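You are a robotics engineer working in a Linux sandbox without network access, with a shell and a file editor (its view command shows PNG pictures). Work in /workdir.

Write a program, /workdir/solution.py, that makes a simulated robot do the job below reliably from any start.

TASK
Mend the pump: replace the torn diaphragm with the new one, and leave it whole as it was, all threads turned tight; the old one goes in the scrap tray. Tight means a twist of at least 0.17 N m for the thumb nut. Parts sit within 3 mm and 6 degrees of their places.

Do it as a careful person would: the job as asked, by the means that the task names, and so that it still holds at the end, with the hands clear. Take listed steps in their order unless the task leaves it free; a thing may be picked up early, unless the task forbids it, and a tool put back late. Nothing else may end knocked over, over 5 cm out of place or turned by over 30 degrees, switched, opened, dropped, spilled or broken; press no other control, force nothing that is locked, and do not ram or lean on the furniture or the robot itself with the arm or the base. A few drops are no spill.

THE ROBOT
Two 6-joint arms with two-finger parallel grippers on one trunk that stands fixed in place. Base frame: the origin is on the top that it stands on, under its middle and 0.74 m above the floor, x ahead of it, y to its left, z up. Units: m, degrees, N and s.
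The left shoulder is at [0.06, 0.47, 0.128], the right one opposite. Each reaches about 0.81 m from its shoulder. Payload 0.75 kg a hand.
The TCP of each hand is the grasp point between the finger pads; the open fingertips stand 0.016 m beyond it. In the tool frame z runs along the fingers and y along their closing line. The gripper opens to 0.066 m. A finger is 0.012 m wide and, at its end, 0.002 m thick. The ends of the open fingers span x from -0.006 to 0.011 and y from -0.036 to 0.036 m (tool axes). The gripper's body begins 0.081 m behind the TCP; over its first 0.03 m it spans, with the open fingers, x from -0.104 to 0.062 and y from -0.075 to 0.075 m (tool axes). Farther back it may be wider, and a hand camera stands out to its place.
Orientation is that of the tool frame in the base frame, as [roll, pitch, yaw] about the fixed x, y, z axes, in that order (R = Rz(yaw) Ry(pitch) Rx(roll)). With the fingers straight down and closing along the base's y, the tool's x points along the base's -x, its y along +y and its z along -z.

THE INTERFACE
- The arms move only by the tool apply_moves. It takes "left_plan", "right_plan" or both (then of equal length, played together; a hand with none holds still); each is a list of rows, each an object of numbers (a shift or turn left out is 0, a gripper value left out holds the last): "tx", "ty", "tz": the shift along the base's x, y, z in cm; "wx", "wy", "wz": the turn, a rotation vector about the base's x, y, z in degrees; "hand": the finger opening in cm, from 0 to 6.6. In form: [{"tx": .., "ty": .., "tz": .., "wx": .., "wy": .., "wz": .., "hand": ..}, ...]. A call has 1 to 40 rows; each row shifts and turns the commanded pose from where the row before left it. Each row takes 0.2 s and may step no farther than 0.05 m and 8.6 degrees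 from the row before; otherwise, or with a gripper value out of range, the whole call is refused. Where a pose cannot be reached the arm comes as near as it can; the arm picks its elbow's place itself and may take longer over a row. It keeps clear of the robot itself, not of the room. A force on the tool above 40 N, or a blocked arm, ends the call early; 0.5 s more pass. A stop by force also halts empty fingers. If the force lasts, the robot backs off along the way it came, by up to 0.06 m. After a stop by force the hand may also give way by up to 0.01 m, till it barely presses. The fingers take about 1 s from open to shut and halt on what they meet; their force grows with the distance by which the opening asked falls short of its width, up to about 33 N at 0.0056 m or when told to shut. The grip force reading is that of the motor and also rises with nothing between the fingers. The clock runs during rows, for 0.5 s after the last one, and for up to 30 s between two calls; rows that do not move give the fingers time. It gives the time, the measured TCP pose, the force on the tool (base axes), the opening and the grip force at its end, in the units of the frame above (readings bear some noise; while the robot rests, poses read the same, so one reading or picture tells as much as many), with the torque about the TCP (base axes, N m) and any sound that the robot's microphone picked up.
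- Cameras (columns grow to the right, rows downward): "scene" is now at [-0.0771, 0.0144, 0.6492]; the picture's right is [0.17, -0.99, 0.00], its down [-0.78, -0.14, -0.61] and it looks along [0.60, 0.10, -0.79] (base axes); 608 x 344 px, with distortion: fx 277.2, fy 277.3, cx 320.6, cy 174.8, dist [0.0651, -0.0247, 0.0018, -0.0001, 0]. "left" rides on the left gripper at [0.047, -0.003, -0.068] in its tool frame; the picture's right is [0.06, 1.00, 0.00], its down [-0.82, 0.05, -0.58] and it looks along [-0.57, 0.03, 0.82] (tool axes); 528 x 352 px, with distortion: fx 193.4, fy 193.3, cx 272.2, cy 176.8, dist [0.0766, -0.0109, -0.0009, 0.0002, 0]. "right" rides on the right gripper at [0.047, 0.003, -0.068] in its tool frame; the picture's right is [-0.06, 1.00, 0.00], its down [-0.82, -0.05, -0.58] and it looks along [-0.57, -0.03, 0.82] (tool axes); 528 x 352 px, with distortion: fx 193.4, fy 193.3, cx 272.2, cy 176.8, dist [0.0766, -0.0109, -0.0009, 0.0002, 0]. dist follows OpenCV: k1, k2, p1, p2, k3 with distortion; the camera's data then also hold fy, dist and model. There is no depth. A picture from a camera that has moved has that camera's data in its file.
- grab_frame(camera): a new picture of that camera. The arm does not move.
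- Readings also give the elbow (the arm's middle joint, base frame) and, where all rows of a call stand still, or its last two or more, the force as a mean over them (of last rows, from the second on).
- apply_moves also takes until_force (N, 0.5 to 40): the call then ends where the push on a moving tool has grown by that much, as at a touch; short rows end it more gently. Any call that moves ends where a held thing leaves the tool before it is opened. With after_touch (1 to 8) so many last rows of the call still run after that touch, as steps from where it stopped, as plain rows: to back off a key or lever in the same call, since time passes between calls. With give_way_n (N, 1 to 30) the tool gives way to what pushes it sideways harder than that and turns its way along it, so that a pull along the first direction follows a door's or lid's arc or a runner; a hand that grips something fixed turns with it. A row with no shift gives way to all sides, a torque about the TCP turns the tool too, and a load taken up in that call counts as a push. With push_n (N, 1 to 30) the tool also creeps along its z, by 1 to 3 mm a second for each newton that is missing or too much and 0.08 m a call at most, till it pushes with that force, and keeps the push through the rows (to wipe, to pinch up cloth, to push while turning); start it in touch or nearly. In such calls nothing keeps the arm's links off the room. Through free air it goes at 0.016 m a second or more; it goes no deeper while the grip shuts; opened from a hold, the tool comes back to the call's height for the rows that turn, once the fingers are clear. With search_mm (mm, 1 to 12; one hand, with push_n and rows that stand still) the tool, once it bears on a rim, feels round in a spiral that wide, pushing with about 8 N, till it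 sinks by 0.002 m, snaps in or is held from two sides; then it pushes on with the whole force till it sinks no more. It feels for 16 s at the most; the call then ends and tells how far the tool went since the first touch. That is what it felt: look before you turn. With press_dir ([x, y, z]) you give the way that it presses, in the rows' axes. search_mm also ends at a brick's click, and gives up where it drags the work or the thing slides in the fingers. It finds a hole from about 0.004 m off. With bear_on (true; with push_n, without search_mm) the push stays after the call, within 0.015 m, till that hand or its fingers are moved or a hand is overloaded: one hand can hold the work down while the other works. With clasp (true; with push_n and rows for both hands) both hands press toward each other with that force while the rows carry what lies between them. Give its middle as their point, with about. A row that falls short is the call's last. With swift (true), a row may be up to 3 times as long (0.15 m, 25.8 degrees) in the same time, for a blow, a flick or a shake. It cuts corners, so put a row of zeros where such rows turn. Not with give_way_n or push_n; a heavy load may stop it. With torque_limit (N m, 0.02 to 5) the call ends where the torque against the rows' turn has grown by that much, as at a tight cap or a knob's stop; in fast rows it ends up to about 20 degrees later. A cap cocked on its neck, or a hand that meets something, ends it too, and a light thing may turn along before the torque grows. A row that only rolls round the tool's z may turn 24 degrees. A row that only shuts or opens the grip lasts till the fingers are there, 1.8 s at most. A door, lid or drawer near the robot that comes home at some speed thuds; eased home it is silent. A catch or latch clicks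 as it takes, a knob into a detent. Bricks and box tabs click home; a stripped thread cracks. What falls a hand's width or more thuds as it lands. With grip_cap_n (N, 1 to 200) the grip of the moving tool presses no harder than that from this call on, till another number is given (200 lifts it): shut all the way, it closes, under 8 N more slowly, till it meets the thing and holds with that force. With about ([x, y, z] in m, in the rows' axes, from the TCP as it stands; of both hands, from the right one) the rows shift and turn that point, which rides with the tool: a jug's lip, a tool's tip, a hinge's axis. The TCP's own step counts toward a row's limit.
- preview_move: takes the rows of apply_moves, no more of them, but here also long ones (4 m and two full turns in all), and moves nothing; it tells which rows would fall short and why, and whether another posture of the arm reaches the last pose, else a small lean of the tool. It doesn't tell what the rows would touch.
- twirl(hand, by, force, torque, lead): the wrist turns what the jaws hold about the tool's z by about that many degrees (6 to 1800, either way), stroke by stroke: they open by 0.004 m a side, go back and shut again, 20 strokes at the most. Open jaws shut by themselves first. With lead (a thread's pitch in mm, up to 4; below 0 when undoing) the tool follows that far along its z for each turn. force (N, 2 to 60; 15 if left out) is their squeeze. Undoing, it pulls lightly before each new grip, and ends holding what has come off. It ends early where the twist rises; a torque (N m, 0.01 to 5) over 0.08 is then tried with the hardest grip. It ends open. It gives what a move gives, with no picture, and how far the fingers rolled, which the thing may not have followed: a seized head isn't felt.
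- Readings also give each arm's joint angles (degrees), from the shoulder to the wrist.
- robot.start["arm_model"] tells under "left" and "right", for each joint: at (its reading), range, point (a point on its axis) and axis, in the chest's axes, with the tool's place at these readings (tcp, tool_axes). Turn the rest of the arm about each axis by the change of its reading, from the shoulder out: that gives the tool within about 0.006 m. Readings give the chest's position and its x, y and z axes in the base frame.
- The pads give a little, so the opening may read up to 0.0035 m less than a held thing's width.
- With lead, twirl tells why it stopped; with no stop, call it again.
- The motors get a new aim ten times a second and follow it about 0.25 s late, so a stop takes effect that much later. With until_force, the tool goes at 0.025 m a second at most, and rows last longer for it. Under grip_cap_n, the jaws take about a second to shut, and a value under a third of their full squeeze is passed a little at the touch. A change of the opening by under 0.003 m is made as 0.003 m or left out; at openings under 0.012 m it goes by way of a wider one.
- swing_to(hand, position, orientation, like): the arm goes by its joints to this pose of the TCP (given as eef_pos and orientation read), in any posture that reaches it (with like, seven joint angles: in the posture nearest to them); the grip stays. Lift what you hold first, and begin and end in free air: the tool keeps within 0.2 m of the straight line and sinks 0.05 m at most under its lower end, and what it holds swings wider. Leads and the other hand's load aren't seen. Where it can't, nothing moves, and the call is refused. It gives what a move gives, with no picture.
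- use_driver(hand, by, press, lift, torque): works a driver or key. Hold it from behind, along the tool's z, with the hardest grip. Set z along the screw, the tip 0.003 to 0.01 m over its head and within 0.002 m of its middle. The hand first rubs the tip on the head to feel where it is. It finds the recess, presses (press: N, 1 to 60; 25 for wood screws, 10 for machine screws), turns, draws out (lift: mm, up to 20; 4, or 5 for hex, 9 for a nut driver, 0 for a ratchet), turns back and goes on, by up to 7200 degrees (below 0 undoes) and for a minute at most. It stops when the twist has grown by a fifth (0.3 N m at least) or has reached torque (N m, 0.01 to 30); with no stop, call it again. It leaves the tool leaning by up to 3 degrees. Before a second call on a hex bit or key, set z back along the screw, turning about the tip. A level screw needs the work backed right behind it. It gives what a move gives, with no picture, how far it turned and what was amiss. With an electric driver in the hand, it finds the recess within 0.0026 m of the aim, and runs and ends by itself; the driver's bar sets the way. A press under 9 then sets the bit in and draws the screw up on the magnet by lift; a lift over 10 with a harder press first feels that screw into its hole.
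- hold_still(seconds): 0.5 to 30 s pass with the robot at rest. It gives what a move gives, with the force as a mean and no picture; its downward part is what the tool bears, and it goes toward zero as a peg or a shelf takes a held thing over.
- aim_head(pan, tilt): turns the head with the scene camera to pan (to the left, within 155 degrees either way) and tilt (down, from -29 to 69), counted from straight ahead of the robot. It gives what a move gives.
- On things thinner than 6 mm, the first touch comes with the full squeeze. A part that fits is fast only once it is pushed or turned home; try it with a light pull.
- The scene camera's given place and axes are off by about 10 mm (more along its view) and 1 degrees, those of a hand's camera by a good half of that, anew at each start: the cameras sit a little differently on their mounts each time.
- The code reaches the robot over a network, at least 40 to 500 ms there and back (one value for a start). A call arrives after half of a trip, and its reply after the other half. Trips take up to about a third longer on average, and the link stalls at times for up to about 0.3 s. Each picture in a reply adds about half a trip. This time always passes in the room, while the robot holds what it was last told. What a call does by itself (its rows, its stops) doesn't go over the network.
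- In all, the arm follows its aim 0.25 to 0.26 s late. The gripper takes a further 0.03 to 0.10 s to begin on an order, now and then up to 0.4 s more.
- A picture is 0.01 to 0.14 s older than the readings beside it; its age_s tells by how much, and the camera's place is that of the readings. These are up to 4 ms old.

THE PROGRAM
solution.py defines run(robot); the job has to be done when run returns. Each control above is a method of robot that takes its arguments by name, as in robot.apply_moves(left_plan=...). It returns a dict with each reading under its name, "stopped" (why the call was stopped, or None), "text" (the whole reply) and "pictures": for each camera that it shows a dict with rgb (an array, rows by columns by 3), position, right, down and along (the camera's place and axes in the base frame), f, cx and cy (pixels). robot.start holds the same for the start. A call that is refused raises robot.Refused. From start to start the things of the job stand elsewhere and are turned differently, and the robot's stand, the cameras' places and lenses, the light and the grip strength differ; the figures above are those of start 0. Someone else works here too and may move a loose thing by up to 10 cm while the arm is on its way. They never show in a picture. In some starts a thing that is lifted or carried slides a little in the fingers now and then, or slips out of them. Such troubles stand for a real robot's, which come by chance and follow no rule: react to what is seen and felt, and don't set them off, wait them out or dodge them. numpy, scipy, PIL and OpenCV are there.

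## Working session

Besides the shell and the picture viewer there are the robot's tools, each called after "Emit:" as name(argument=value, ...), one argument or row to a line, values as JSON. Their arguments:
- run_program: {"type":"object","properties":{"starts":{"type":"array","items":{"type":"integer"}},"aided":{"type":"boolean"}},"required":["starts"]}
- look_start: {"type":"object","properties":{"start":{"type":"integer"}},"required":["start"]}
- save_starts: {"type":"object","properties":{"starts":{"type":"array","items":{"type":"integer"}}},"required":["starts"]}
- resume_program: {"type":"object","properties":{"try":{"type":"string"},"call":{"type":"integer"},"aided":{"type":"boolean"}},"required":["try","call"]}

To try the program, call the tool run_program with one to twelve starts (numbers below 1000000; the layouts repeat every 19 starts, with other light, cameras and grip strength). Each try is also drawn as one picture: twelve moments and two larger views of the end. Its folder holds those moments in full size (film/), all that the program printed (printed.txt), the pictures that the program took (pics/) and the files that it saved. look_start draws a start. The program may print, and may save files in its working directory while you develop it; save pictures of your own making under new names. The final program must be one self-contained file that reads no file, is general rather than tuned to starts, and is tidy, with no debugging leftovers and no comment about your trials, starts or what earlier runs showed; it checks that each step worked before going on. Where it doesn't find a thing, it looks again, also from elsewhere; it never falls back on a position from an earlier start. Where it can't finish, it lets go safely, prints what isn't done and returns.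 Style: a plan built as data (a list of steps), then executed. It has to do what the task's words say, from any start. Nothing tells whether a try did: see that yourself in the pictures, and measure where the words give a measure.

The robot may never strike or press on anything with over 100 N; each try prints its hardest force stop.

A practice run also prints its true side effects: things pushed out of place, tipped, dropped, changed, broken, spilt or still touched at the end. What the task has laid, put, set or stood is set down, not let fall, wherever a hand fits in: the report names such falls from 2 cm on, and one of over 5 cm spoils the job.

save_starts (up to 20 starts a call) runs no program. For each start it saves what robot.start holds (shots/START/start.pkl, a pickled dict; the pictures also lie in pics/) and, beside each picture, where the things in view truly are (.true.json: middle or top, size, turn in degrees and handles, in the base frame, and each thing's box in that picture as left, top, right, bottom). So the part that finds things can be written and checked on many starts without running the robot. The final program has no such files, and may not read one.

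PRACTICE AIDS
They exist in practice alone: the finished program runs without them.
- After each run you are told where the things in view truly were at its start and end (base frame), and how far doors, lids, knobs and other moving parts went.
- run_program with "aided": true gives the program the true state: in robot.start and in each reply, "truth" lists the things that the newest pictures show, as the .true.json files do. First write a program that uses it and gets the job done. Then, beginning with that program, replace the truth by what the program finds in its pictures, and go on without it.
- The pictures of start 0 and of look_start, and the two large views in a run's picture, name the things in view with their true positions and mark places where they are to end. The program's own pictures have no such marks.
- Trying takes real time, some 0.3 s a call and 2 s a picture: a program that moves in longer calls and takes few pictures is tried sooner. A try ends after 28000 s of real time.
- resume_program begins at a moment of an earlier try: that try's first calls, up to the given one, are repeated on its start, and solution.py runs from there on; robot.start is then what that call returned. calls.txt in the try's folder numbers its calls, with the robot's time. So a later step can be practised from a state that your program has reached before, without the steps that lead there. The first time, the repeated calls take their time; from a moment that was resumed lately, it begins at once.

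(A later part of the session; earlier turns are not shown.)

Emit:
run_program(
  starts=[700,701,702,703,704,705,706,707,708,709,710,711],
)

```text
start 700: the program ran to its end; ended at 1177 s after 753 calls; force stops 0; side effects: none; picture: runs/056_start700/film.png
truly, at the start (base frame, m): new diaphragm middle [0.276, -0.174, 0.006], turned 122.0 degrees; valve head middle [0.09, -0.075, 0.124], turned 90.0 degrees; thumb nut middle [0.108, -0.094, 0.146], turned 90.0 degrees; thumb nut middle [0.071, -0.057, 0.146], turned 90.0 degrees; torn diaphragm middle [0.09, -0.075, 0.104], turned 90.0 degrees; mend scrap top [0.136, 0.101, 0.004], turned 91.0 degrees
truly, at the end (base frame, m): new diaphragm middle [0.09, -0.075, 0.104], turned 90.0 degrees; valve head middle [0.089, -0.076, 0.124], turned 90.0 degrees; thumb nut middle [0.108, -0.094, 0.147], turned -7.0 degrees; thumb nut middle [0.071, -0.057, 0.147], turned -33.0 degrees; torn diaphragm middle [0.137, 0.101, 0.01], turned -89.0 degrees; mend scrap top [0.136, 0.101, 0.004], turned 91.0 degrees
The first nut is tight at 0.25 N m.
The second nut is tight at 0.28 N m.
The pump is mended.

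start 701: the program ran to its end; ended at 1266 s after 748 calls; force stops 0; side effects: none; picture: runs/056_start701/film.png
truly, at the start (base frame, m): new diaphragm middle [0.159, -0.031, 0.006], turned -47.0 degrees; valve head middle [0.36, -0.075, 0.124], turned -90.0 degrees; thumb nut middle [0.342, -0.056, 0.146], turned -90.0 degrees; thumb nut middle [0.379, -0.093, 0.146], turned -90.0 degrees; torn diaphragm middle [0.36, -0.075, 0.104], turned -90.0 degrees; mend scrap top [0.254, -0.308, 0.004], turned -110.0 degrees; scrap tray middle [0.254, -0.308, 0.015], turned -110.0 degrees; spare switch box middle [0.51, 0.693, 0.016], turned -92.0 degrees; spare switch box middle [0.598, 0.693, 0.016], turned -90.0 degrees; spare switch box middle [0.51, 0.759, 0.016], turned -86.0 degrees; spare switch box middle [0.598, 0.759, 0.016], turned -94.0 degrees
truly, at the end (base frame, m): new diaphragm middle [0.361, -0.075, 0.104], turned -90.0 degrees; valve head middle [0.361, -0.074, 0.124], turned -90.0 degrees; thumb nut middle [0.342, -0.056, 0.147], turned 99.0 degrees; thumb nut middle [0.379, -0.093, 0.147], turned -151.0 degrees; torn diaphragm middle [0.254, -0.306, 0.01], turned -20.0 degrees; mend scrap top [0.254, -0.308, 0.004], turned -110.0 degrees; scrap tray middle [0.254, -0.308, 0.015], turned -110.0 degrees
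The first nut is tight at 0.27 N m.
The second nut is tight at 0.25 N m.
The pump is mended.

start 702: the program ran to its end; ended at 1354 s after 686 calls; force stops 0; side effects: none; picture: runs/056_start702/film.png
truly, at the start (base frame, m): new diaphragm middle [0.233, -0.119, 0.006], turned -122.0 degrees; valve head middle [0.117, 0.06, 0.124], turned 45.0 degrees; thumb nut middle [0.117, 0.034, 0.146], turned 45.0 degrees; thumb nut middle [0.117, 0.086, 0.146], turned 45.0 degrees; torn diaphragm middle [0.117, 0.06, 0.104], turned 45.0 degrees; mend scrap top [0.383, 0.136, 0.004], turned 68.0 degrees; scrap tray middle [0.383, 0.136, 0.015], turned 68.0 degrees
truly, at the end (base frame, m): new diaphragm middle [0.117, 0.059, 0.104], turned -135.0 degrees; valve head middle [0.117, 0.059, 0.124], turned 45.0 degrees; thumb nut middle [0.117, 0.034, 0.147], turned -53.0 degrees; thumb nut middle [0.117, 0.086, 0.147], turned -46.0 degrees; torn diaphragm middle [0.384, 0.137, 0.01], turned 67.0 degrees; mend scrap top [0.383, 0.136, 0.004], turned 68.0 degrees
put the torn diaphragm in the scrap tray: the torn diaphragm slipped out of the fingers
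The first nut is tight at 0.26 N m.
The second nut is tight at 0.25 N m.
The pump is mended.

start 703: the program ran to its end; ended at 1092 s after 673 calls; force stops 0; side effects: none; picture: runs/056_start703/film.png
truly, at the start (base frame, m): new diaphragm middle [0.237, -0.078, 0.006], turned 163.0 degrees; valve head middle [0.152, 0.095, 0.124], turned 45.0 degrees; thumb nut middle [0.152, 0.069, 0.146], turned 45.0 degrees; thumb nut middle [0.152, 0.122, 0.146], turned 45.0 degrees; torn diaphragm middle [0.152, 0.095, 0.104], turned 45.0 degrees; mend scrap top [0.401, 0.158, 0.004], turned 76.0 degrees; scrap tray middle [0.401, 0.158, 0.015], turned 76.0 degrees
truly, at the end (base frame, m): new diaphragm middle [0.152, 0.095, 0.104], turned -135.0 degrees; valve head middle [0.152, 0.095, 0.124], turned 45.0 degrees; thumb nut middle [0.152, 0.069, 0.147], turned -9.0 degrees; thumb nut middle [0.152, 0.122, 0.147], turned -63.0 degrees; torn diaphragm middle [0.402, 0.157, 0.01], turned 75.0 degrees; mend scrap top [0.401, 0.158, 0.004], turned 76.0 degrees
The first nut is tight at 0.26 N m.
The second nut is tight at 0.26 N m.
The pump is mended.

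start 704: the program ran to its end; ended at 1265 s after 673 calls; force stops 0; side effects: none; picture: runs/056_start704/film.png
truly, at the start (base frame, m): new diaphragm middle [0.266, -0.128, 0.006], turned -29.0 degrees; valve head middle [0.152, 0.095, 0.124], turned 45.0 degrees; thumb nut middle [0.152, 0.069, 0.146], turned 45.0 degrees; thumb nut middle [0.152, 0.122, 0.146], turned 45.0 degrees; torn diaphragm middle [0.152, 0.095, 0.104], turned 45.0 degrees; mend scrap top [0.18, 0.277, 0.004], turned 15.0 degrees; scrap tray middle [0.18, 0.277, 0.015], turned 15.0 degrees
truly, at the end (base frame, m): new diaphragm middle [0.152, 0.095, 0.104], turned -135.0 degrees; valve head middle [0.152, 0.095, 0.124], turned 45.0 degrees; thumb nut middle [0.152, 0.069, 0.147], turned -34.0 degrees; thumb nut middle [0.152, 0.122, 0.147], turned -60.0 degrees; torn diaphragm middle [0.181, 0.275, 0.01], turned 16.0 degrees; mend scrap top [0.18, 0.277, 0.004], turned 15.0 degrees; scrap tray middle [0.18, 0.277, 0.015], turned 15.0 degrees
The first nut is tight at 0.25 N m.
The second nut is tight at 0.26 N m.
The pump is mended.

start 705: the program ran to its end; ended at 1401 s after 880 calls; force stops 0; side effects: none; picture: runs/056_start705/film.png
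truly, at the start (base frame, m): new diaphragm middle [0.284, -0.072, 0.006], turned 11.0 degrees; valve head middle [0.152, 0.095, 0.124], turned 45.0 degrees; thumb nut middle [0.152, 0.069, 0.146], turned 45.0 degrees; thumb nut middle [0.152, 0.122, 0.146], turned 45.0 degrees; torn diaphragm middle [0.152, 0.095, 0.104], turned 45.0 degrees; mend scrap top [0.365, 0.251, 0.004], turned 26.0 degrees; scrap tray middle [0.365, 0.251, 0.015], turned 26.0 degrees
truly, at the end (base frame, m): new diaphragm middle [0.152, 0.095, 0.104], turned 45.0 degrees; valve head middle [0.152, 0.095, 0.124], turned 45.0 degrees; thumb nut middle [0.152, 0.069, 0.147], turned -44.0 degrees; thumb nut middle [0.152, 0.122, 0.147], turned 12.0 degrees; torn diaphragm middle [0.364, 0.252, 0.01], turned 27.0 degrees; mend scrap top [0.365, 0.251, 0.004], turned 26.0 degrees; scrap tray middle [0.365, 0.251, 0.015], turned 26.0 degrees
take the second nut off: the second nut slipped out of the fingers
put the torn diaphragm in the scrap tray: the tray has been moved
fit the new diaphragm: the new diaphragm does not go down to its seat
put the head back: the head slipped out of the fingers
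The first nut is tight at 0.26 N m.
The second nut is tight at 0.35 N m.
The pump is mended.

start 706: the program ran to its end; ended at 1386 s after 810 calls; force stops 0; side effects: none; picture: runs/056_start706/film.png
truly, at the start (base frame, m): new diaphragm middle [0.104, 0.146, 0.006], turned 156.0 degrees; valve head middle [0.131, 0.046, 0.124], turned -135.0 degrees; thumb nut middle [0.131, 0.072, 0.146], turned -135.0 degrees; thumb nut middle [0.131, 0.02, 0.146], turned -135.0 degrees; torn diaphragm middle [0.131, 0.046, 0.104], turned -135.0 degrees; mend scrap top [0.084, -0.127, 0.004], turned -164.0 degrees; repair leaflet middle [0.441, 0.163, 0.133], turned -149.0 degrees
truly, at the end (base frame, m): new diaphragm middle [0.131, 0.047, 0.104], turned 45.0 degrees; valve head middle [0.131, 0.046, 0.124], turned -135.0 degrees; thumb nut middle [0.131, 0.072, 0.147], turned 130.0 degrees; thumb nut middle [0.131, 0.02, 0.147], turned 137.0 degrees; torn diaphragm middle [0.086, -0.128, 0.01], turned -75.0 degrees; mend scrap top [0.084, -0.127, 0.004], turned -164.0 degrees; repair leaflet middle [0.441, 0.163, 0.133], turned -149.0 degrees
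lay the head aside: the head slipped out of the fingers
The first nut is tight at 0.25 N m.
The second nut is tight at 0.31 N m.
The pump is mended.

start 707: the simulator could not run this start; take another

start 708: the program ran to its end; ended at 1256 s after 709 calls; force stops 0; side effects: none; picture: runs/056_start708/film.png
truly, at the start (base frame, m): new diaphragm middle [0.061, 0.242, 0.006], turned -70.0 degrees; valve head middle [0.131, 0.046, 0.124], turned -135.0 degrees; thumb nut middle [0.131, 0.072, 0.146], turned -135.0 degrees; thumb nut middle [0.131, 0.02, 0.146], turned -135.0 degrees; torn diaphragm middle [0.131, 0.046, 0.104], turned -135.0 degrees; mend scrap top [0.06, -0.184, 0.004], turned -103.0 degrees; repair leaflet middle [0.432, 0.177, 0.133], turned -137.0 degrees
truly, at the end (base frame, m): new diaphragm middle [0.131, 0.046, 0.104], turned -135.0 degrees; valve head middle [0.132, 0.046, 0.124], turned -135.0 degrees; thumb nut middle [0.131, 0.072, 0.147], turned 130.0 degrees; thumb nut middle [0.131, 0.02, 0.147], turned 162.0 degrees; torn diaphragm middle [0.059, -0.183, 0.01], turned 76.0 degrees; mend scrap top [0.06, -0.184, 0.004], turned -103.0 degrees; repair leaflet middle [0.432, 0.177, 0.133], turned -137.0 degrees
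The first nut is tight at 0.25 N m.
The second nut is tight at 0.25 N m.
The pump is mended.

start 709: the program ran to its end; ended at 1088 s after 686 calls; force stops 0; side effects: none; picture: runs/056_start709/film.png
truly, at the start (base frame, m): new diaphragm middle [0.114, -0.035, 0.006], turned 14.0 degrees; valve head middle [0.152, 0.095, 0.124], turned 45.0 degrees; thumb nut middle [0.152, 0.069, 0.146], turned 45.0 degrees; thumb nut middle [0.152, 0.122, 0.146], turned 45.0 degrees; torn diaphragm middle [0.152, 0.095, 0.104], turned 45.0 degrees; mend scrap top [0.263, 0.371, 0.004], turned 71.0 degrees; scrap tray middle [0.263, 0.371, 0.015], turned 71.0 degrees
truly, at the end (base frame, m): new diaphragm middle [0.152, 0.095, 0.104], turned 45.0 degrees; valve head middle [0.152, 0.096, 0.124], turned 45.0 degrees; thumb nut middle [0.152, 0.069, 0.147], turned -43.0 degrees; thumb nut middle [0.152, 0.122, 0.147], turned -17.0 degrees; torn diaphragm middle [0.261, 0.367, 0.01], turned 70.0 degrees; mend scrap top [0.263, 0.371, 0.004], turned 71.0 degrees; scrap tray middle [0.263, 0.371, 0.015], turned 71.0 degrees
The first nut is tight at 0.29 N m.
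The second nut is tight at 0.26 N m.
The pump is mended.

start 710: the program ran to its end; ended at 1415 s after 756 calls; force stops 0; side effects: none; picture: runs/056_start710/film.png
truly, at the start (base frame, m): new diaphragm middle [0.295, -0.285, 0.006], turned 62.0 degrees; valve head middle [0.09, -0.075, 0.124], turned 90.0 degrees; thumb nut middle [0.109, -0.093, 0.146], turned 90.0 degrees; thumb nut middle [0.072, -0.056, 0.146], turned 90.0 degrees; torn diaphragm middle [0.09, -0.075, 0.104], turned 90.0 degrees; mend scrap top [0.13, 0.137, 0.004], turned 78.0 degrees
truly, at the end (base frame, m): new diaphragm middle [0.09, -0.074, 0.104], turned 90.0 degrees; valve head middle [0.09, -0.075, 0.124], turned 90.0 degrees; thumb nut middle [0.108, -0.094, 0.147], turned 6.0 degrees; thumb nut middle [0.071, -0.057, 0.147], turned 4.0 degrees; torn diaphragm middle [0.131, 0.133, 0.01], turned 78.0 degrees; mend scrap top [0.13, 0.137, 0.004], turned 78.0 degrees
The first nut is tight at 0.27 N m.
The second nut is tight at 0.29 N m.
The pump is mended.

start 711: the program ran to its end; ended at 1422 s after 842 calls; force stops 0; side effects: none; picture: runs/056_start711/film.png
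truly, at the start (base frame, m): new diaphragm middle [0.004, 0.13, 0.006], turned -78.0 degrees; valve head middle [0.131, 0.046, 0.124], turned -135.0 degrees; thumb nut middle [0.131, 0.072, 0.146], turned -135.0 degrees; thumb nut middle [0.131, 0.02, 0.146], turned -135.0 degrees; torn diaphragm middle [0.131, 0.046, 0.104], turned -135.0 degrees; mend scrap top [0.051, -0.17, 0.004], turned -160.0 degrees; repair leaflet middle [0.509, 0.125, 0.133], turned -118.0 degrees
truly, at the end (base frame, m): new diaphragm middle [0.131, 0.046, 0.104], turned 45.0 degrees; valve head middle [0.131, 0.045, 0.124], turned -135.0 degrees; thumb nut middle [0.131, 0.072, 0.147], turned -90.0 degrees; thumb nut middle [0.131, 0.02, 0.147], turned 137.0 degrees; torn diaphragm middle [0.051, -0.168, 0.01], turned 20.0 degrees; mend scrap top [0.051, -0.17, 0.004], turned -160.0 degrees
take the first nut off: the first nut slipped out of the fingers
take the first nut off: the first nut slipped out of the fingers
lay the head aside: the head slipped out of the fingers
The first nut is tight at 0.28 N m.
The second nut is tight at 0.25 N m.
The pump is mended.
```

View /workdir/runs/056_start705/film.png

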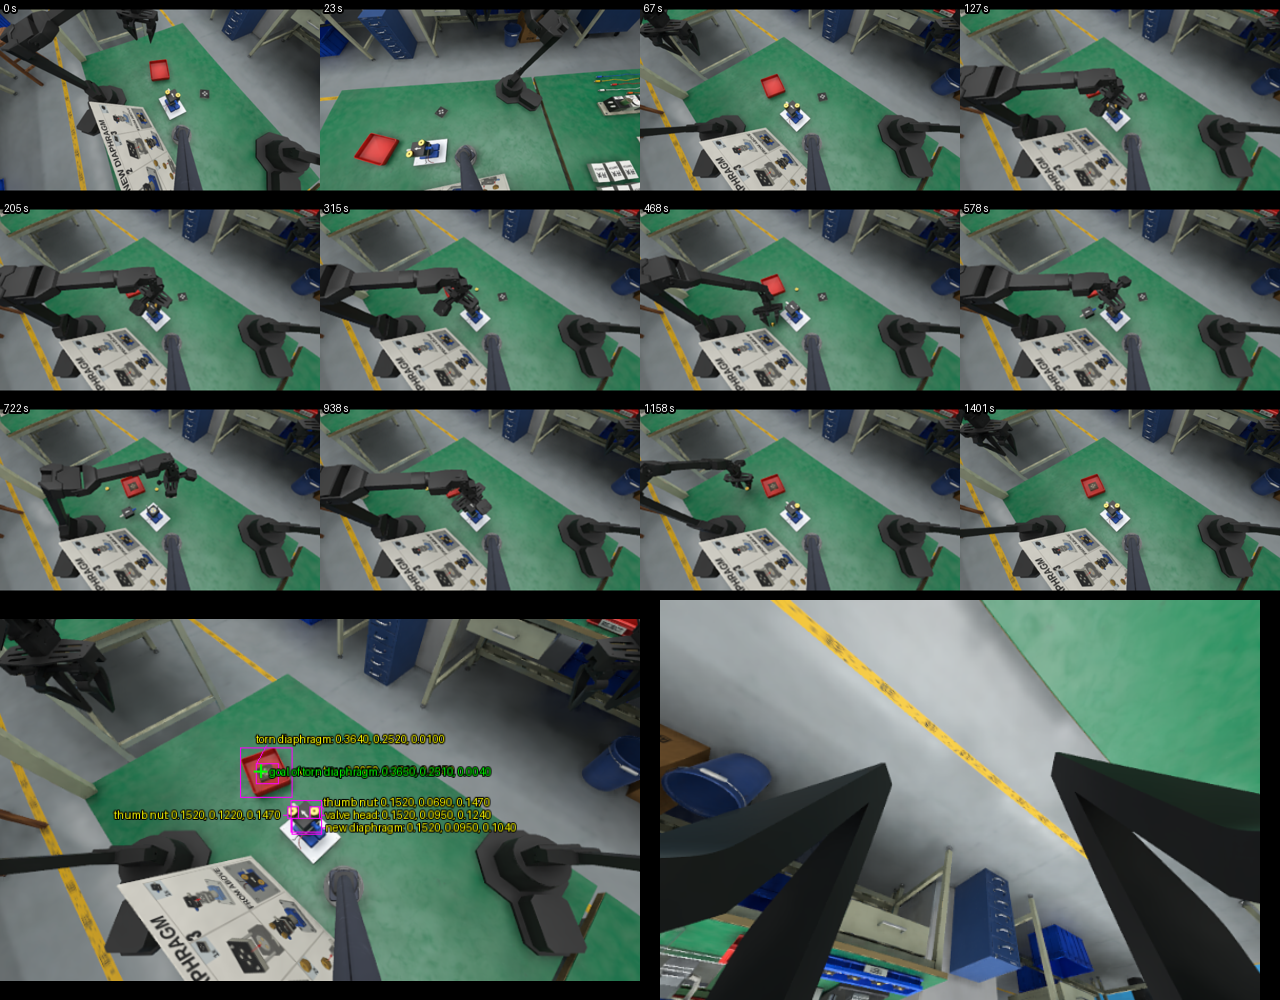

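```bash
cd /workdir && cp solution.py dev/final_056.py && cp -r src src_056 && ls runs/056_start705 && cat runs/056_start705/printed.txt && ls runs/056_start705/film
```

```text
calls.txt
film
film.png
pics
printed.txt
solution.py
take the second nut off: the second nut slipped out of the fingers
put the torn diaphragm in the scrap tray: the tray has been moved
fit the new diaphragm: the new diaphragm does not go down to its seat
put the head back: the head slipped out of the fingers
The first nut is tight at 0.26 N m.
The second nut is tight at 0.35 N m.
The pump is mended.
00_0s.png
01_23s.png
02_67s.png
03_127s.png
04_205s.png
05_315s.png
06_468s.png
07_578s.png
08_722s.png
09_938s.png
10_1158s.png
11_1401s.png
```

Emit:
run_program(
  starts=[712,713,714,715,716,717,718,719,720,721,722,723],
)

```text
start 712: the program ran to its end; ended at 1617 s after 786 calls; force stops 0; side effects: none; picture: runs/057_start712/film.png
truly, at the start (base frame, m): new diaphragm middle [0.234, 0.174, 0.006], turned -29.0 degrees; valve head middle [0.152, 0.095, 0.124], turned 45.0 degrees; thumb nut middle [0.152, 0.069, 0.146], turned 45.0 degrees; thumb nut middle [0.152, 0.122, 0.146], turned 45.0 degrees; torn diaphragm middle [0.152, 0.095, 0.104], turned 45.0 degrees; mend scrap top [0.303, 0.307, 0.004], turned 30.0 degrees; scrap tray middle [0.303, 0.307, 0.015], turned 30.0 degrees
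truly, at the end (base frame, m): new diaphragm middle [0.153, 0.095, 0.104], turned -135.0 degrees; valve head middle [0.152, 0.096, 0.124], turned 45.0 degrees; thumb nut middle [0.152, 0.069, 0.147], turned 91.0 degrees; thumb nut middle [0.152, 0.122, 0.147], turned -56.0 degrees; torn diaphragm middle [0.301, 0.306, 0.01], turned 27.0 degrees; mend scrap top [0.304, 0.307, 0.004], turned 30.0 degrees; scrap tray middle [0.304, 0.307, 0.015], turned 30.0 degrees
take the first nut off: the first nut slipped out of the fingers
put the first nut on and run it down: the first nut slipped out of the fingers
The first nut is tight at 0.26 N m.
The second nut is tight at 0.28 N m.
The pump is mended.

start 713: the program ran to its end; ended at 1086 s after 656 calls; force stops 0; side effects: none; picture: runs/057_start713/film.png
truly, at the start (base frame, m): new diaphragm middle [0.192, -0.14, 0.006], turned -63.0 degrees; valve head middle [0.152, 0.095, 0.124], turned 45.0 degrees; thumb nut middle [0.152, 0.069, 0.146], turned 45.0 degrees; thumb nut middle [0.152, 0.122, 0.146], turned 45.0 degrees; torn diaphragm middle [0.152, 0.095, 0.104], turned 45.0 degrees; mend scrap top [0.351, 0.267, 0.004], turned 18.0 degrees; scrap tray middle [0.351, 0.267, 0.015], turned 18.0 degrees
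truly, at the end (base frame, m): new diaphragm middle [0.152, 0.095, 0.104], turned -135.0 degrees; valve head middle [0.152, 0.095, 0.124], turned 45.0 degrees; thumb nut middle [0.152, 0.069, 0.147], turned -22.0 degrees; thumb nut middle [0.152, 0.122, 0.147], turned 4.0 degrees; torn diaphragm middle [0.349, 0.265, 0.01], turned 18.0 degrees; mend scrap top [0.351, 0.267, 0.004], turned 18.0 degrees; scrap tray middle [0.351, 0.267, 0.015], turned 18.0 degrees
The first nut is tight at 0.25 N m.
The second nut is tight at 0.26 N m.
The pump is mended.

start 714: the program ran to its end; ended at 1372 s after 731 calls; force stops 0; side effects: none; picture: runs/057_start714/film.png
truly, at the start (base frame, m): new diaphragm middle [0.08, -0.207, 0.006], turned -69.0 degrees; valve head middle [0.117, 0.06, 0.124], turned 45.0 degrees; thumb nut middle [0.117, 0.034, 0.146], turned 45.0 degrees; thumb nut middle [0.117, 0.086, 0.146], turned 45.0 degrees; torn diaphragm middle [0.117, 0.06, 0.104], turned 45.0 degrees; mend scrap top [0.322, 0.09, 0.004], turned 34.0 degrees; scrap tray middle [0.322, 0.09, 0.015], turned 34.0 degrees
truly, at the end (base frame, m): new diaphragm middle [0.117, 0.059, 0.104], turned -135.0 degrees; valve head middle [0.116, 0.06, 0.124], turned 45.0 degrees; thumb nut middle [0.117, 0.034, 0.147], turned -24.0 degrees; thumb nut middle [0.117, 0.086, 0.147], turned -49.0 degrees; torn diaphragm middle [0.319, 0.089, 0.01], turned 35.0 degrees; mend scrap top [0.322, 0.09, 0.004], turned 35.0 degrees
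The first nut is tight at 0.30 N m.
The second nut is tight at 0.26 N m.
The pump is mended.

start 715: the program ran to its end; ended at 1096 s after 690 calls; force stops 0; side effects: none; picture: runs/057_start715/film.png
truly, at the start (base frame, m): new diaphragm middle [0.1, -0.087, 0.006], turned 55.0 degrees; valve head middle [0.117, 0.06, 0.124], turned 45.0 degrees; thumb nut middle [0.117, 0.034, 0.146], turned 45.0 degrees; thumb nut middle [0.117, 0.086, 0.146], turned 45.0 degrees; torn diaphragm middle [0.117, 0.06, 0.104], turned 45.0 degrees; mend scrap top [0.354, 0.168, 0.004], turned 22.0 degrees; scrap tray middle [0.354, 0.168, 0.015], turned 22.0 degrees
truly, at the end (base frame, m): new diaphragm middle [0.117, 0.059, 0.104], turned 45.0 degrees; valve head middle [0.117, 0.061, 0.124], turned 45.0 degrees; thumb nut middle [0.117, 0.034, 0.146], turned -75.0 degrees; thumb nut middle [0.117, 0.086, 0.146], turned -84.0 degrees; torn diaphragm middle [0.354, 0.168, 0.01], turned 22.0 degrees; mend scrap top [0.354, 0.168, 0.004], turned 22.0 degrees
The first nut is tight at 0.26 N m.
The second nut is tight at 0.26 N m.
The pump is mended.

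start 716: the program ran to its end; ended at 1103 s after 697 calls; force stops 0; side effects: none; picture: runs/057_start716/film.png
truly, at the start (base frame, m): new diaphragm middle [0.121, -0.243, 0.006], turned -147.0 degrees; valve head middle [0.117, 0.06, 0.124], turned 45.0 degrees; thumb nut middle [0.117, 0.034, 0.146], turned 45.0 degrees; thumb nut middle [0.117, 0.086, 0.146], turned 45.0 degrees; torn diaphragm middle [0.117, 0.06, 0.104], turned 45.0 degrees; mend scrap top [0.191, 0.243, 0.004], turned 50.0 degrees; scrap tray middle [0.191, 0.243, 0.015], turned 50.0 degrees
truly, at the end (base frame, m): new diaphragm middle [0.116, 0.06, 0.104], turned -135.0 degrees; valve head middle [0.117, 0.06, 0.124], turned 45.0 degrees; thumb nut middle [0.117, 0.034, 0.147], turned -34.0 degrees; thumb nut middle [0.117, 0.086, 0.147], turned 136.0 degrees; torn diaphragm middle [0.191, 0.239, 0.01], turned 52.0 degrees; mend scrap top [0.191, 0.243, 0.004], turned 50.0 degrees; scrap tray middle [0.191, 0.243, 0.015], turned 50.0 degrees
fit the new diaphragm: the new diaphragm does not lie as it did
The first nut is tight at 0.28 N m.
The second nut is tight at 0.25 N m.
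The pump is mended.

start 717: the program ran to its end; ended at 1366 s after 750 calls; force stops 0; side effects: none; picture: runs/057_start717/film.png
truly, at the start (base frame, m): new diaphragm middle [0.194, 0.287, 0.006], turned 51.0 degrees; valve head middle [0.131, 0.046, 0.124], turned -135.0 degrees; thumb nut middle [0.131, 0.072, 0.146], turned -135.0 degrees; thumb nut middle [0.131, 0.02, 0.146], turned -135.0 degrees; torn diaphragm middle [0.131, 0.046, 0.104], turned -135.0 degrees; mend scrap top [0.046, -0.192, 0.004], turned -158.0 degrees; repair leaflet middle [0.435, 0.112, 0.133], turned -139.0 degrees
truly, at the end (base frame, m): new diaphragm middle [0.132, 0.046, 0.104], turned 45.0 degrees; valve head middle [0.131, 0.045, 0.124], turned -135.0 degrees; thumb nut middle [0.131, 0.072, 0.147], turned -173.0 degrees; thumb nut middle [0.131, 0.02, 0.147], turned 86.0 degrees; torn diaphragm middle [0.05, -0.193, 0.01], turned 21.0 degrees; mend scrap top [0.046, -0.192, 0.004], turned -158.0 degrees
The first nut is tight at 0.26 N m.
The second nut is tight at 0.25 N m.
The pump is mended.

start 718: the program ran to its end; ended at 1292 s after 740 calls; force stops 0; side effects: none; picture: runs/057_start718/film.png
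truly, at the start (base frame, m): new diaphragm middle [0.112, -0.061, 0.006], turned -49.0 degrees; valve head middle [0.117, 0.06, 0.124], turned 45.0 degrees; thumb nut middle [0.117, 0.034, 0.146], turned 45.0 degrees; thumb nut middle [0.117, 0.086, 0.146], turned 45.0 degrees; torn diaphragm middle [0.117, 0.06, 0.104], turned 45.0 degrees; mend scrap top [0.363, 0.161, 0.004], turned 41.0 degrees; scrap tray middle [0.363, 0.161, 0.015], turned 41.0 degrees
truly, at the end (base frame, m): new diaphragm middle [0.117, 0.059, 0.104], turned -135.0 degrees; valve head middle [0.117, 0.059, 0.124], turned 45.0 degrees; thumb nut middle [0.117, 0.034, 0.147], turned -36.0 degrees; thumb nut middle [0.117, 0.086, 0.147], turned -35.0 degrees; torn diaphragm middle [0.362, 0.16, 0.01], turned 42.0 degrees; mend scrap top [0.363, 0.161, 0.004], turned 41.0 degrees
put the head back: the head does not lie as it did
The first nut is tight at 0.27 N m.
The second nut is tight at 0.25 N m.
The pump is mended.

start 719: the program ran to its end; ended at 1346 s after 801 calls; force stops 0; side effects: none; picture: runs/057_start719/film.png
truly, at the start (base frame, m): new diaphragm middle [0.276, -0.174, 0.006], turned 122.0 degrees; valve head middle [0.09, -0.075, 0.124], turned 90.0 degrees; thumb nut middle [0.108, -0.094, 0.146], turned 90.0 degrees; thumb nut middle [0.071, -0.057, 0.146], turned 90.0 degrees; torn diaphragm middle [0.09, -0.075, 0.104], turned 90.0 degrees; mend scrap top [0.136, 0.101, 0.004], turned 91.0 degrees
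truly, at the end (base frame, m): new diaphragm middle [0.091, -0.075, 0.104], turned 90.0 degrees; valve head middle [0.09, -0.075, 0.124], turned 90.0 degrees; thumb nut middle [0.108, -0.094, 0.147], turned -55.0 degrees; thumb nut middle [0.071, -0.057, 0.147], turned 7.0 degrees; torn diaphragm middle [0.14, 0.105, 0.01], turned -88.0 degrees; mend scrap top [0.136, 0.101, 0.004], turned 91.0 degrees
take the second nut off: the second nut slipped out of the fingers
The first nut is tight at 0.29 N m.
The second nut is tight at 0.25 N m.
The pump is mended.

start 720: the program ran to its end; ended at 1243 s after 624 calls; force stops 0; side effects: none; picture: runs/057_start720/film.png
truly, at the start (base frame, m): new diaphragm middle [0.159, -0.031, 0.006], turned -47.0 degrees; valve head middle [0.36, -0.075, 0.124], turned -90.0 degrees; thumb nut middle [0.342, -0.056, 0.146], turned -90.0 degrees; thumb nut middle [0.379, -0.093, 0.146], turned -90.0 degrees; torn diaphragm middle [0.36, -0.075, 0.104], turned -90.0 degrees; mend scrap top [0.254, -0.308, 0.004], turned -110.0 degrees; scrap tray middle [0.254, -0.308, 0.015], turned -110.0 degrees; spare switch box middle [0.51, 0.693, 0.016], turned -92.0 degrees; spare switch box middle [0.51, 0.759, 0.016], turned -86.0 degrees; spare switch box middle [0.598, 0.759, 0.016], turned -94.0 degrees
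truly, at the end (base frame, m): new diaphragm middle [0.361, -0.074, 0.104], turned -90.0 degrees; valve head middle [0.361, -0.074, 0.124], turned -90.0 degrees; thumb nut middle [0.342, -0.056, 0.147], turned -169.0 degrees; thumb nut middle [0.379, -0.093, 0.147], turned -169.0 degrees; torn diaphragm middle [0.256, -0.306, 0.01], turned -19.0 degrees; mend scrap top [0.254, -0.308, 0.004], turned -110.0 degrees; scrap tray middle [0.254, -0.308, 0.015], turned -110.0 degrees
The first nut is tight at 0.25 N m.
The second nut is tight at 0.25 N m.
The pump is mended.

start 721: the program ran to its end; ended at 1296 s after 743 calls; force stops 0; side effects: none; picture: runs/057_start721/film.png
truly, at the start (base frame, m): new diaphragm middle [0.233, -0.119, 0.006], turned -122.0 degrees; valve head middle [0.117, 0.06, 0.124], turned 45.0 degrees; thumb nut middle [0.117, 0.034, 0.146], turned 45.0 degrees; thumb nut middle [0.117, 0.086, 0.146], turned 45.0 degrees; torn diaphragm middle [0.117, 0.06, 0.104], turned 45.0 degrees; mend scrap top [0.383, 0.136, 0.004], turned 68.0 degrees; scrap tray middle [0.383, 0.136, 0.015], turned 68.0 degrees
truly, at the end (base frame, m): new diaphragm middle [0.117, 0.06, 0.104], turned -135.0 degrees; valve head middle [0.117, 0.059, 0.124], turned 45.0 degrees; thumb nut middle [0.117, 0.034, 0.147], turned -36.0 degrees; thumb nut middle [0.117, 0.086, 0.147], turned -52.0 degrees; torn diaphragm middle [0.38, 0.138, 0.01], turned 66.0 degrees; mend scrap top [0.383, 0.136, 0.004], turned 68.0 degrees
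The first nut is tight at 0.25 N m.
The second nut is tight at 0.25 N m.
The pump is mended.

start 722: the program ran to its end; ended at 1027 s after 642 calls; force stops 0; side effects: none; picture: runs/057_start722/film.png
truly, at the start (base frame, m): new diaphragm middle [0.237, -0.078, 0.006], turned 163.0 degrees; valve head middle [0.152, 0.095, 0.124], turned 45.0 degrees; thumb nut middle [0.152, 0.069, 0.146], turned 45.0 degrees; thumb nut middle [0.152, 0.122, 0.146], turned 45.0 degrees; torn diaphragm middle [0.152, 0.095, 0.104], turned 45.0 degrees; mend scrap top [0.401, 0.158, 0.004], turned 76.0 degrees; scrap tray middle [0.401, 0.158, 0.015], turned 76.0 degrees
truly, at the end (base frame, m): new diaphragm middle [0.152, 0.095, 0.104], turned -135.0 degrees; valve head middle [0.152, 0.095, 0.124], turned 45.0 degrees; thumb nut middle [0.152, 0.069, 0.147], turned -10.0 degrees; thumb nut middle [0.152, 0.122, 0.147], turned -71.0 degrees; torn diaphragm middle [0.401, 0.158, 0.01], turned 165.0 degrees; mend scrap top [0.401, 0.158, 0.004], turned 76.0 degrees
The first nut is tight at 0.27 N m.
The second nut is tight at 0.26 N m.
The pump is mended.

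start 723: the program ran to its end; ended at 1350 s after 705 calls; force stops 0; side effects: none; picture: runs/057_start723/film.png
truly, at the start (base frame, m): new diaphragm middle [0.266, -0.128, 0.006], turned -29.0 degrees; valve head middle [0.152, 0.095, 0.124], turned 45.0 degrees; thumb nut middle [0.152, 0.069, 0.146], turned 45.0 degrees; thumb nut middle [0.152, 0.122, 0.146], turned 45.0 degrees; torn diaphragm middle [0.152, 0.095, 0.104], turned 45.0 degrees; mend scrap top [0.18, 0.277, 0.004], turned 15.0 degrees; scrap tray middle [0.18, 0.277, 0.015], turned 15.0 degrees
truly, at the end (base frame, m): new diaphragm middle [0.152, 0.095, 0.104], turned -135.0 degrees; valve head middle [0.152, 0.095, 0.124], turned 45.0 degrees; thumb nut middle [0.152, 0.069, 0.147], turned -20.0 degrees; thumb nut middle [0.152, 0.122, 0.147], turned -46.0 degrees; torn diaphragm middle [0.182, 0.272, 0.01], turned 16.0 degrees; mend scrap top [0.18, 0.277, 0.004], turned 15.0 degrees; scrap tray middle [0.18, 0.277, 0.015], turned 15.0 degrees
The first nut is tight at 0.25 N m.
The second nut is tight at 0.27 N m.
The pump is mended.
```

```bash
cd /workdir && cp solution.py dev/final_057.py && ls pics | grep -i -E "leaf|sheet|dia" | head -20; ls runs/057_start723/pics | head -80; ls shots | head -3; cat shots/$(ls shots | head -1)/pics/*scene*.true.json | head -60
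```

```text
000_left.json
000_left.png
000_right.json
000_right.png
000_scene.json
000_scene.png
002_scene.json
002_scene.png
004_scene.json
004_scene.png
006_scene.json
006_scene.png
008_scene.json
008_scene.png
010_scene.json
010_scene.png
017_scene.json
017_scene.png
019_scene.json
019_scene.png
021_scene.json
021_scene.png
024_left.json
024_left.png
026_left.json
026_left.png
029_left.json
029_left.png
034_left.json
034_left.png
036_left.json
036_left.png
040_left.json
040_left.png
044_scene.json
044_scene.png
047_right.json
047_right.png
053_left.json
053_left.png
142_left.json
142_left.png
145_left.json
145_left.png
154_left.json
154_left.png
159_left.json
159_left.png
237_left.json
237_left.png
240_left.json
240_left.png
250_left.json
250_left.png
254_left.json
254_left.png
271_left.json
271_left.png
274_left.json
274_left.png
275_left.json
275_left.png
280_left.json
280_left.png
291_left.json
291_left.png
296_left.json
296_left.png
321_left.json
321_left.png
324_left.json
324_left.png
327_left.json
327_left.png
330_left.json
330_left.png
342_left.json
342_left.png
345_right.json
345_right.png
0
1
10
{"time_s": 0.0, "things": [{"name": "new diaphragm", "centre": [0.237, -0.078, 0.006], "size": [0.054, 0.054, 0.012], "yaw": 163.0, "tilt": 0, "foot_top_z": [0.0, 0.012], "box": [365, 220, 394, 249]}, {"name": "valve head", "centre": [0.152, 0.095, 0.124], "size": [0.098, 0.054, 0.028], "yaw": 45.0, "tilt": 0, "foot_top_z": [0.11, 0.138], "box": [285, 213, 321, 253]}, {"name": "thumb nut", "centre": [0.152, 0.069, 0.146], "size": [0.024, 0.023, 0.017], "yaw": 45.0, "tilt": 0, "foot_top_z": [0.138, 0.155], "box": [309, 223, 321, 236]}, {"name": "thumb nut", "centre": [0.152, 0.122, 0.146], "size": [0.024, 0.023, 0.017], "yaw": 45.0, "tilt": 0, "foot_top_z": [0.138, 0.155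], "box": [283, 219, 295, 232]}, {"name": "torn diaphragm", "centre": [0.152, 0.095, 0.104], "size": [0.054, 0.054, 0.012], "yaw": 45.0, "tilt": 0, "foot_top_z": [0.098, 0.11], "box": [286, 235, 321, 256]}, {"name": "mend scrap", "top": [0.401, 0.158, 0.004], "size": [0.144, 0.114], "yaw": 76.0}, {"name": "scrap tray", "centre": [0.401, 0.158, 0.015], "size": [0.15, 0.12, 0.03], "yaw": 76.0, "tilt": 0, "foot_top_z": [0.0, 0.03], "box": [270, 145, 332, 194]}]}
```

View /workdir/runs/057_start723/film.png

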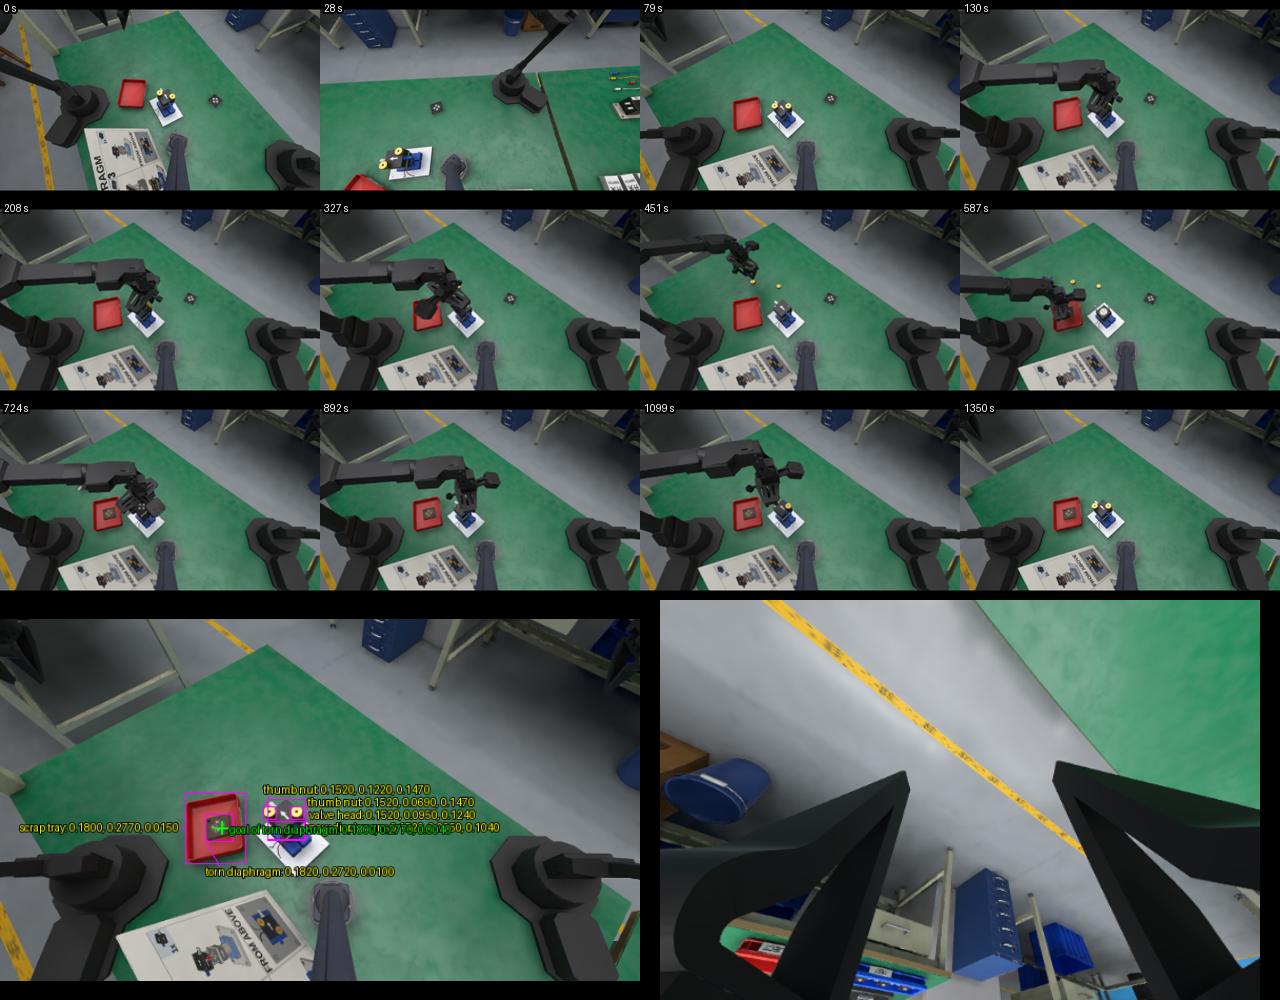

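```bash
cd /workdir && cat > dev/t71.py <<'E'
import cv2,glob,numpy as np
fs=sorted(glob.glob('/workdir/runs/057_start723/pics/*_left.png')+glob.glob('/workdir/runs/057_start723/pics/*_right.png'))
fs=[f for f in fs if 340<int(f.split('/')[-1][:3])<440][:20]
ims=[]
for f in fs:
    im=cv2.resize(cv2.imread(f),None,fx=.6,fy=.6); cv2.putText(im,f.split('/')[-1],(3,14),0,.5,(0,255,255),1); ims.append(im)
ims+=[ims[0]*0]*(-len(ims)%5)
cv2.imwrite('/workdir/pics/dia_a.png',np.vstack([np.hstack(ims[i:i+5]) for i in range(0,len(ims),5)]))
fs=sorted(glob.glob('/workdir/runs/057_start717/pics/0[0-4]*.png'))[:20]
ims=[]
for f in fs:
    im=cv2.resize(cv2.imread(f),(316,211)); cv2.putText(im,f.split('/')[-1],(3,14),0,.5,(0,255,255),1); ims.append(im)
ims+=[ims[0]*0]*(-len(ims)%5)
cv2.imwrite('/workdir/pics/leaf_a.png',np.vstack([np.hstack(ims[i:i+5]) for i in range(0,len(ims),5)]))
E
python dev/t71.py
```

```text
(no output)
```

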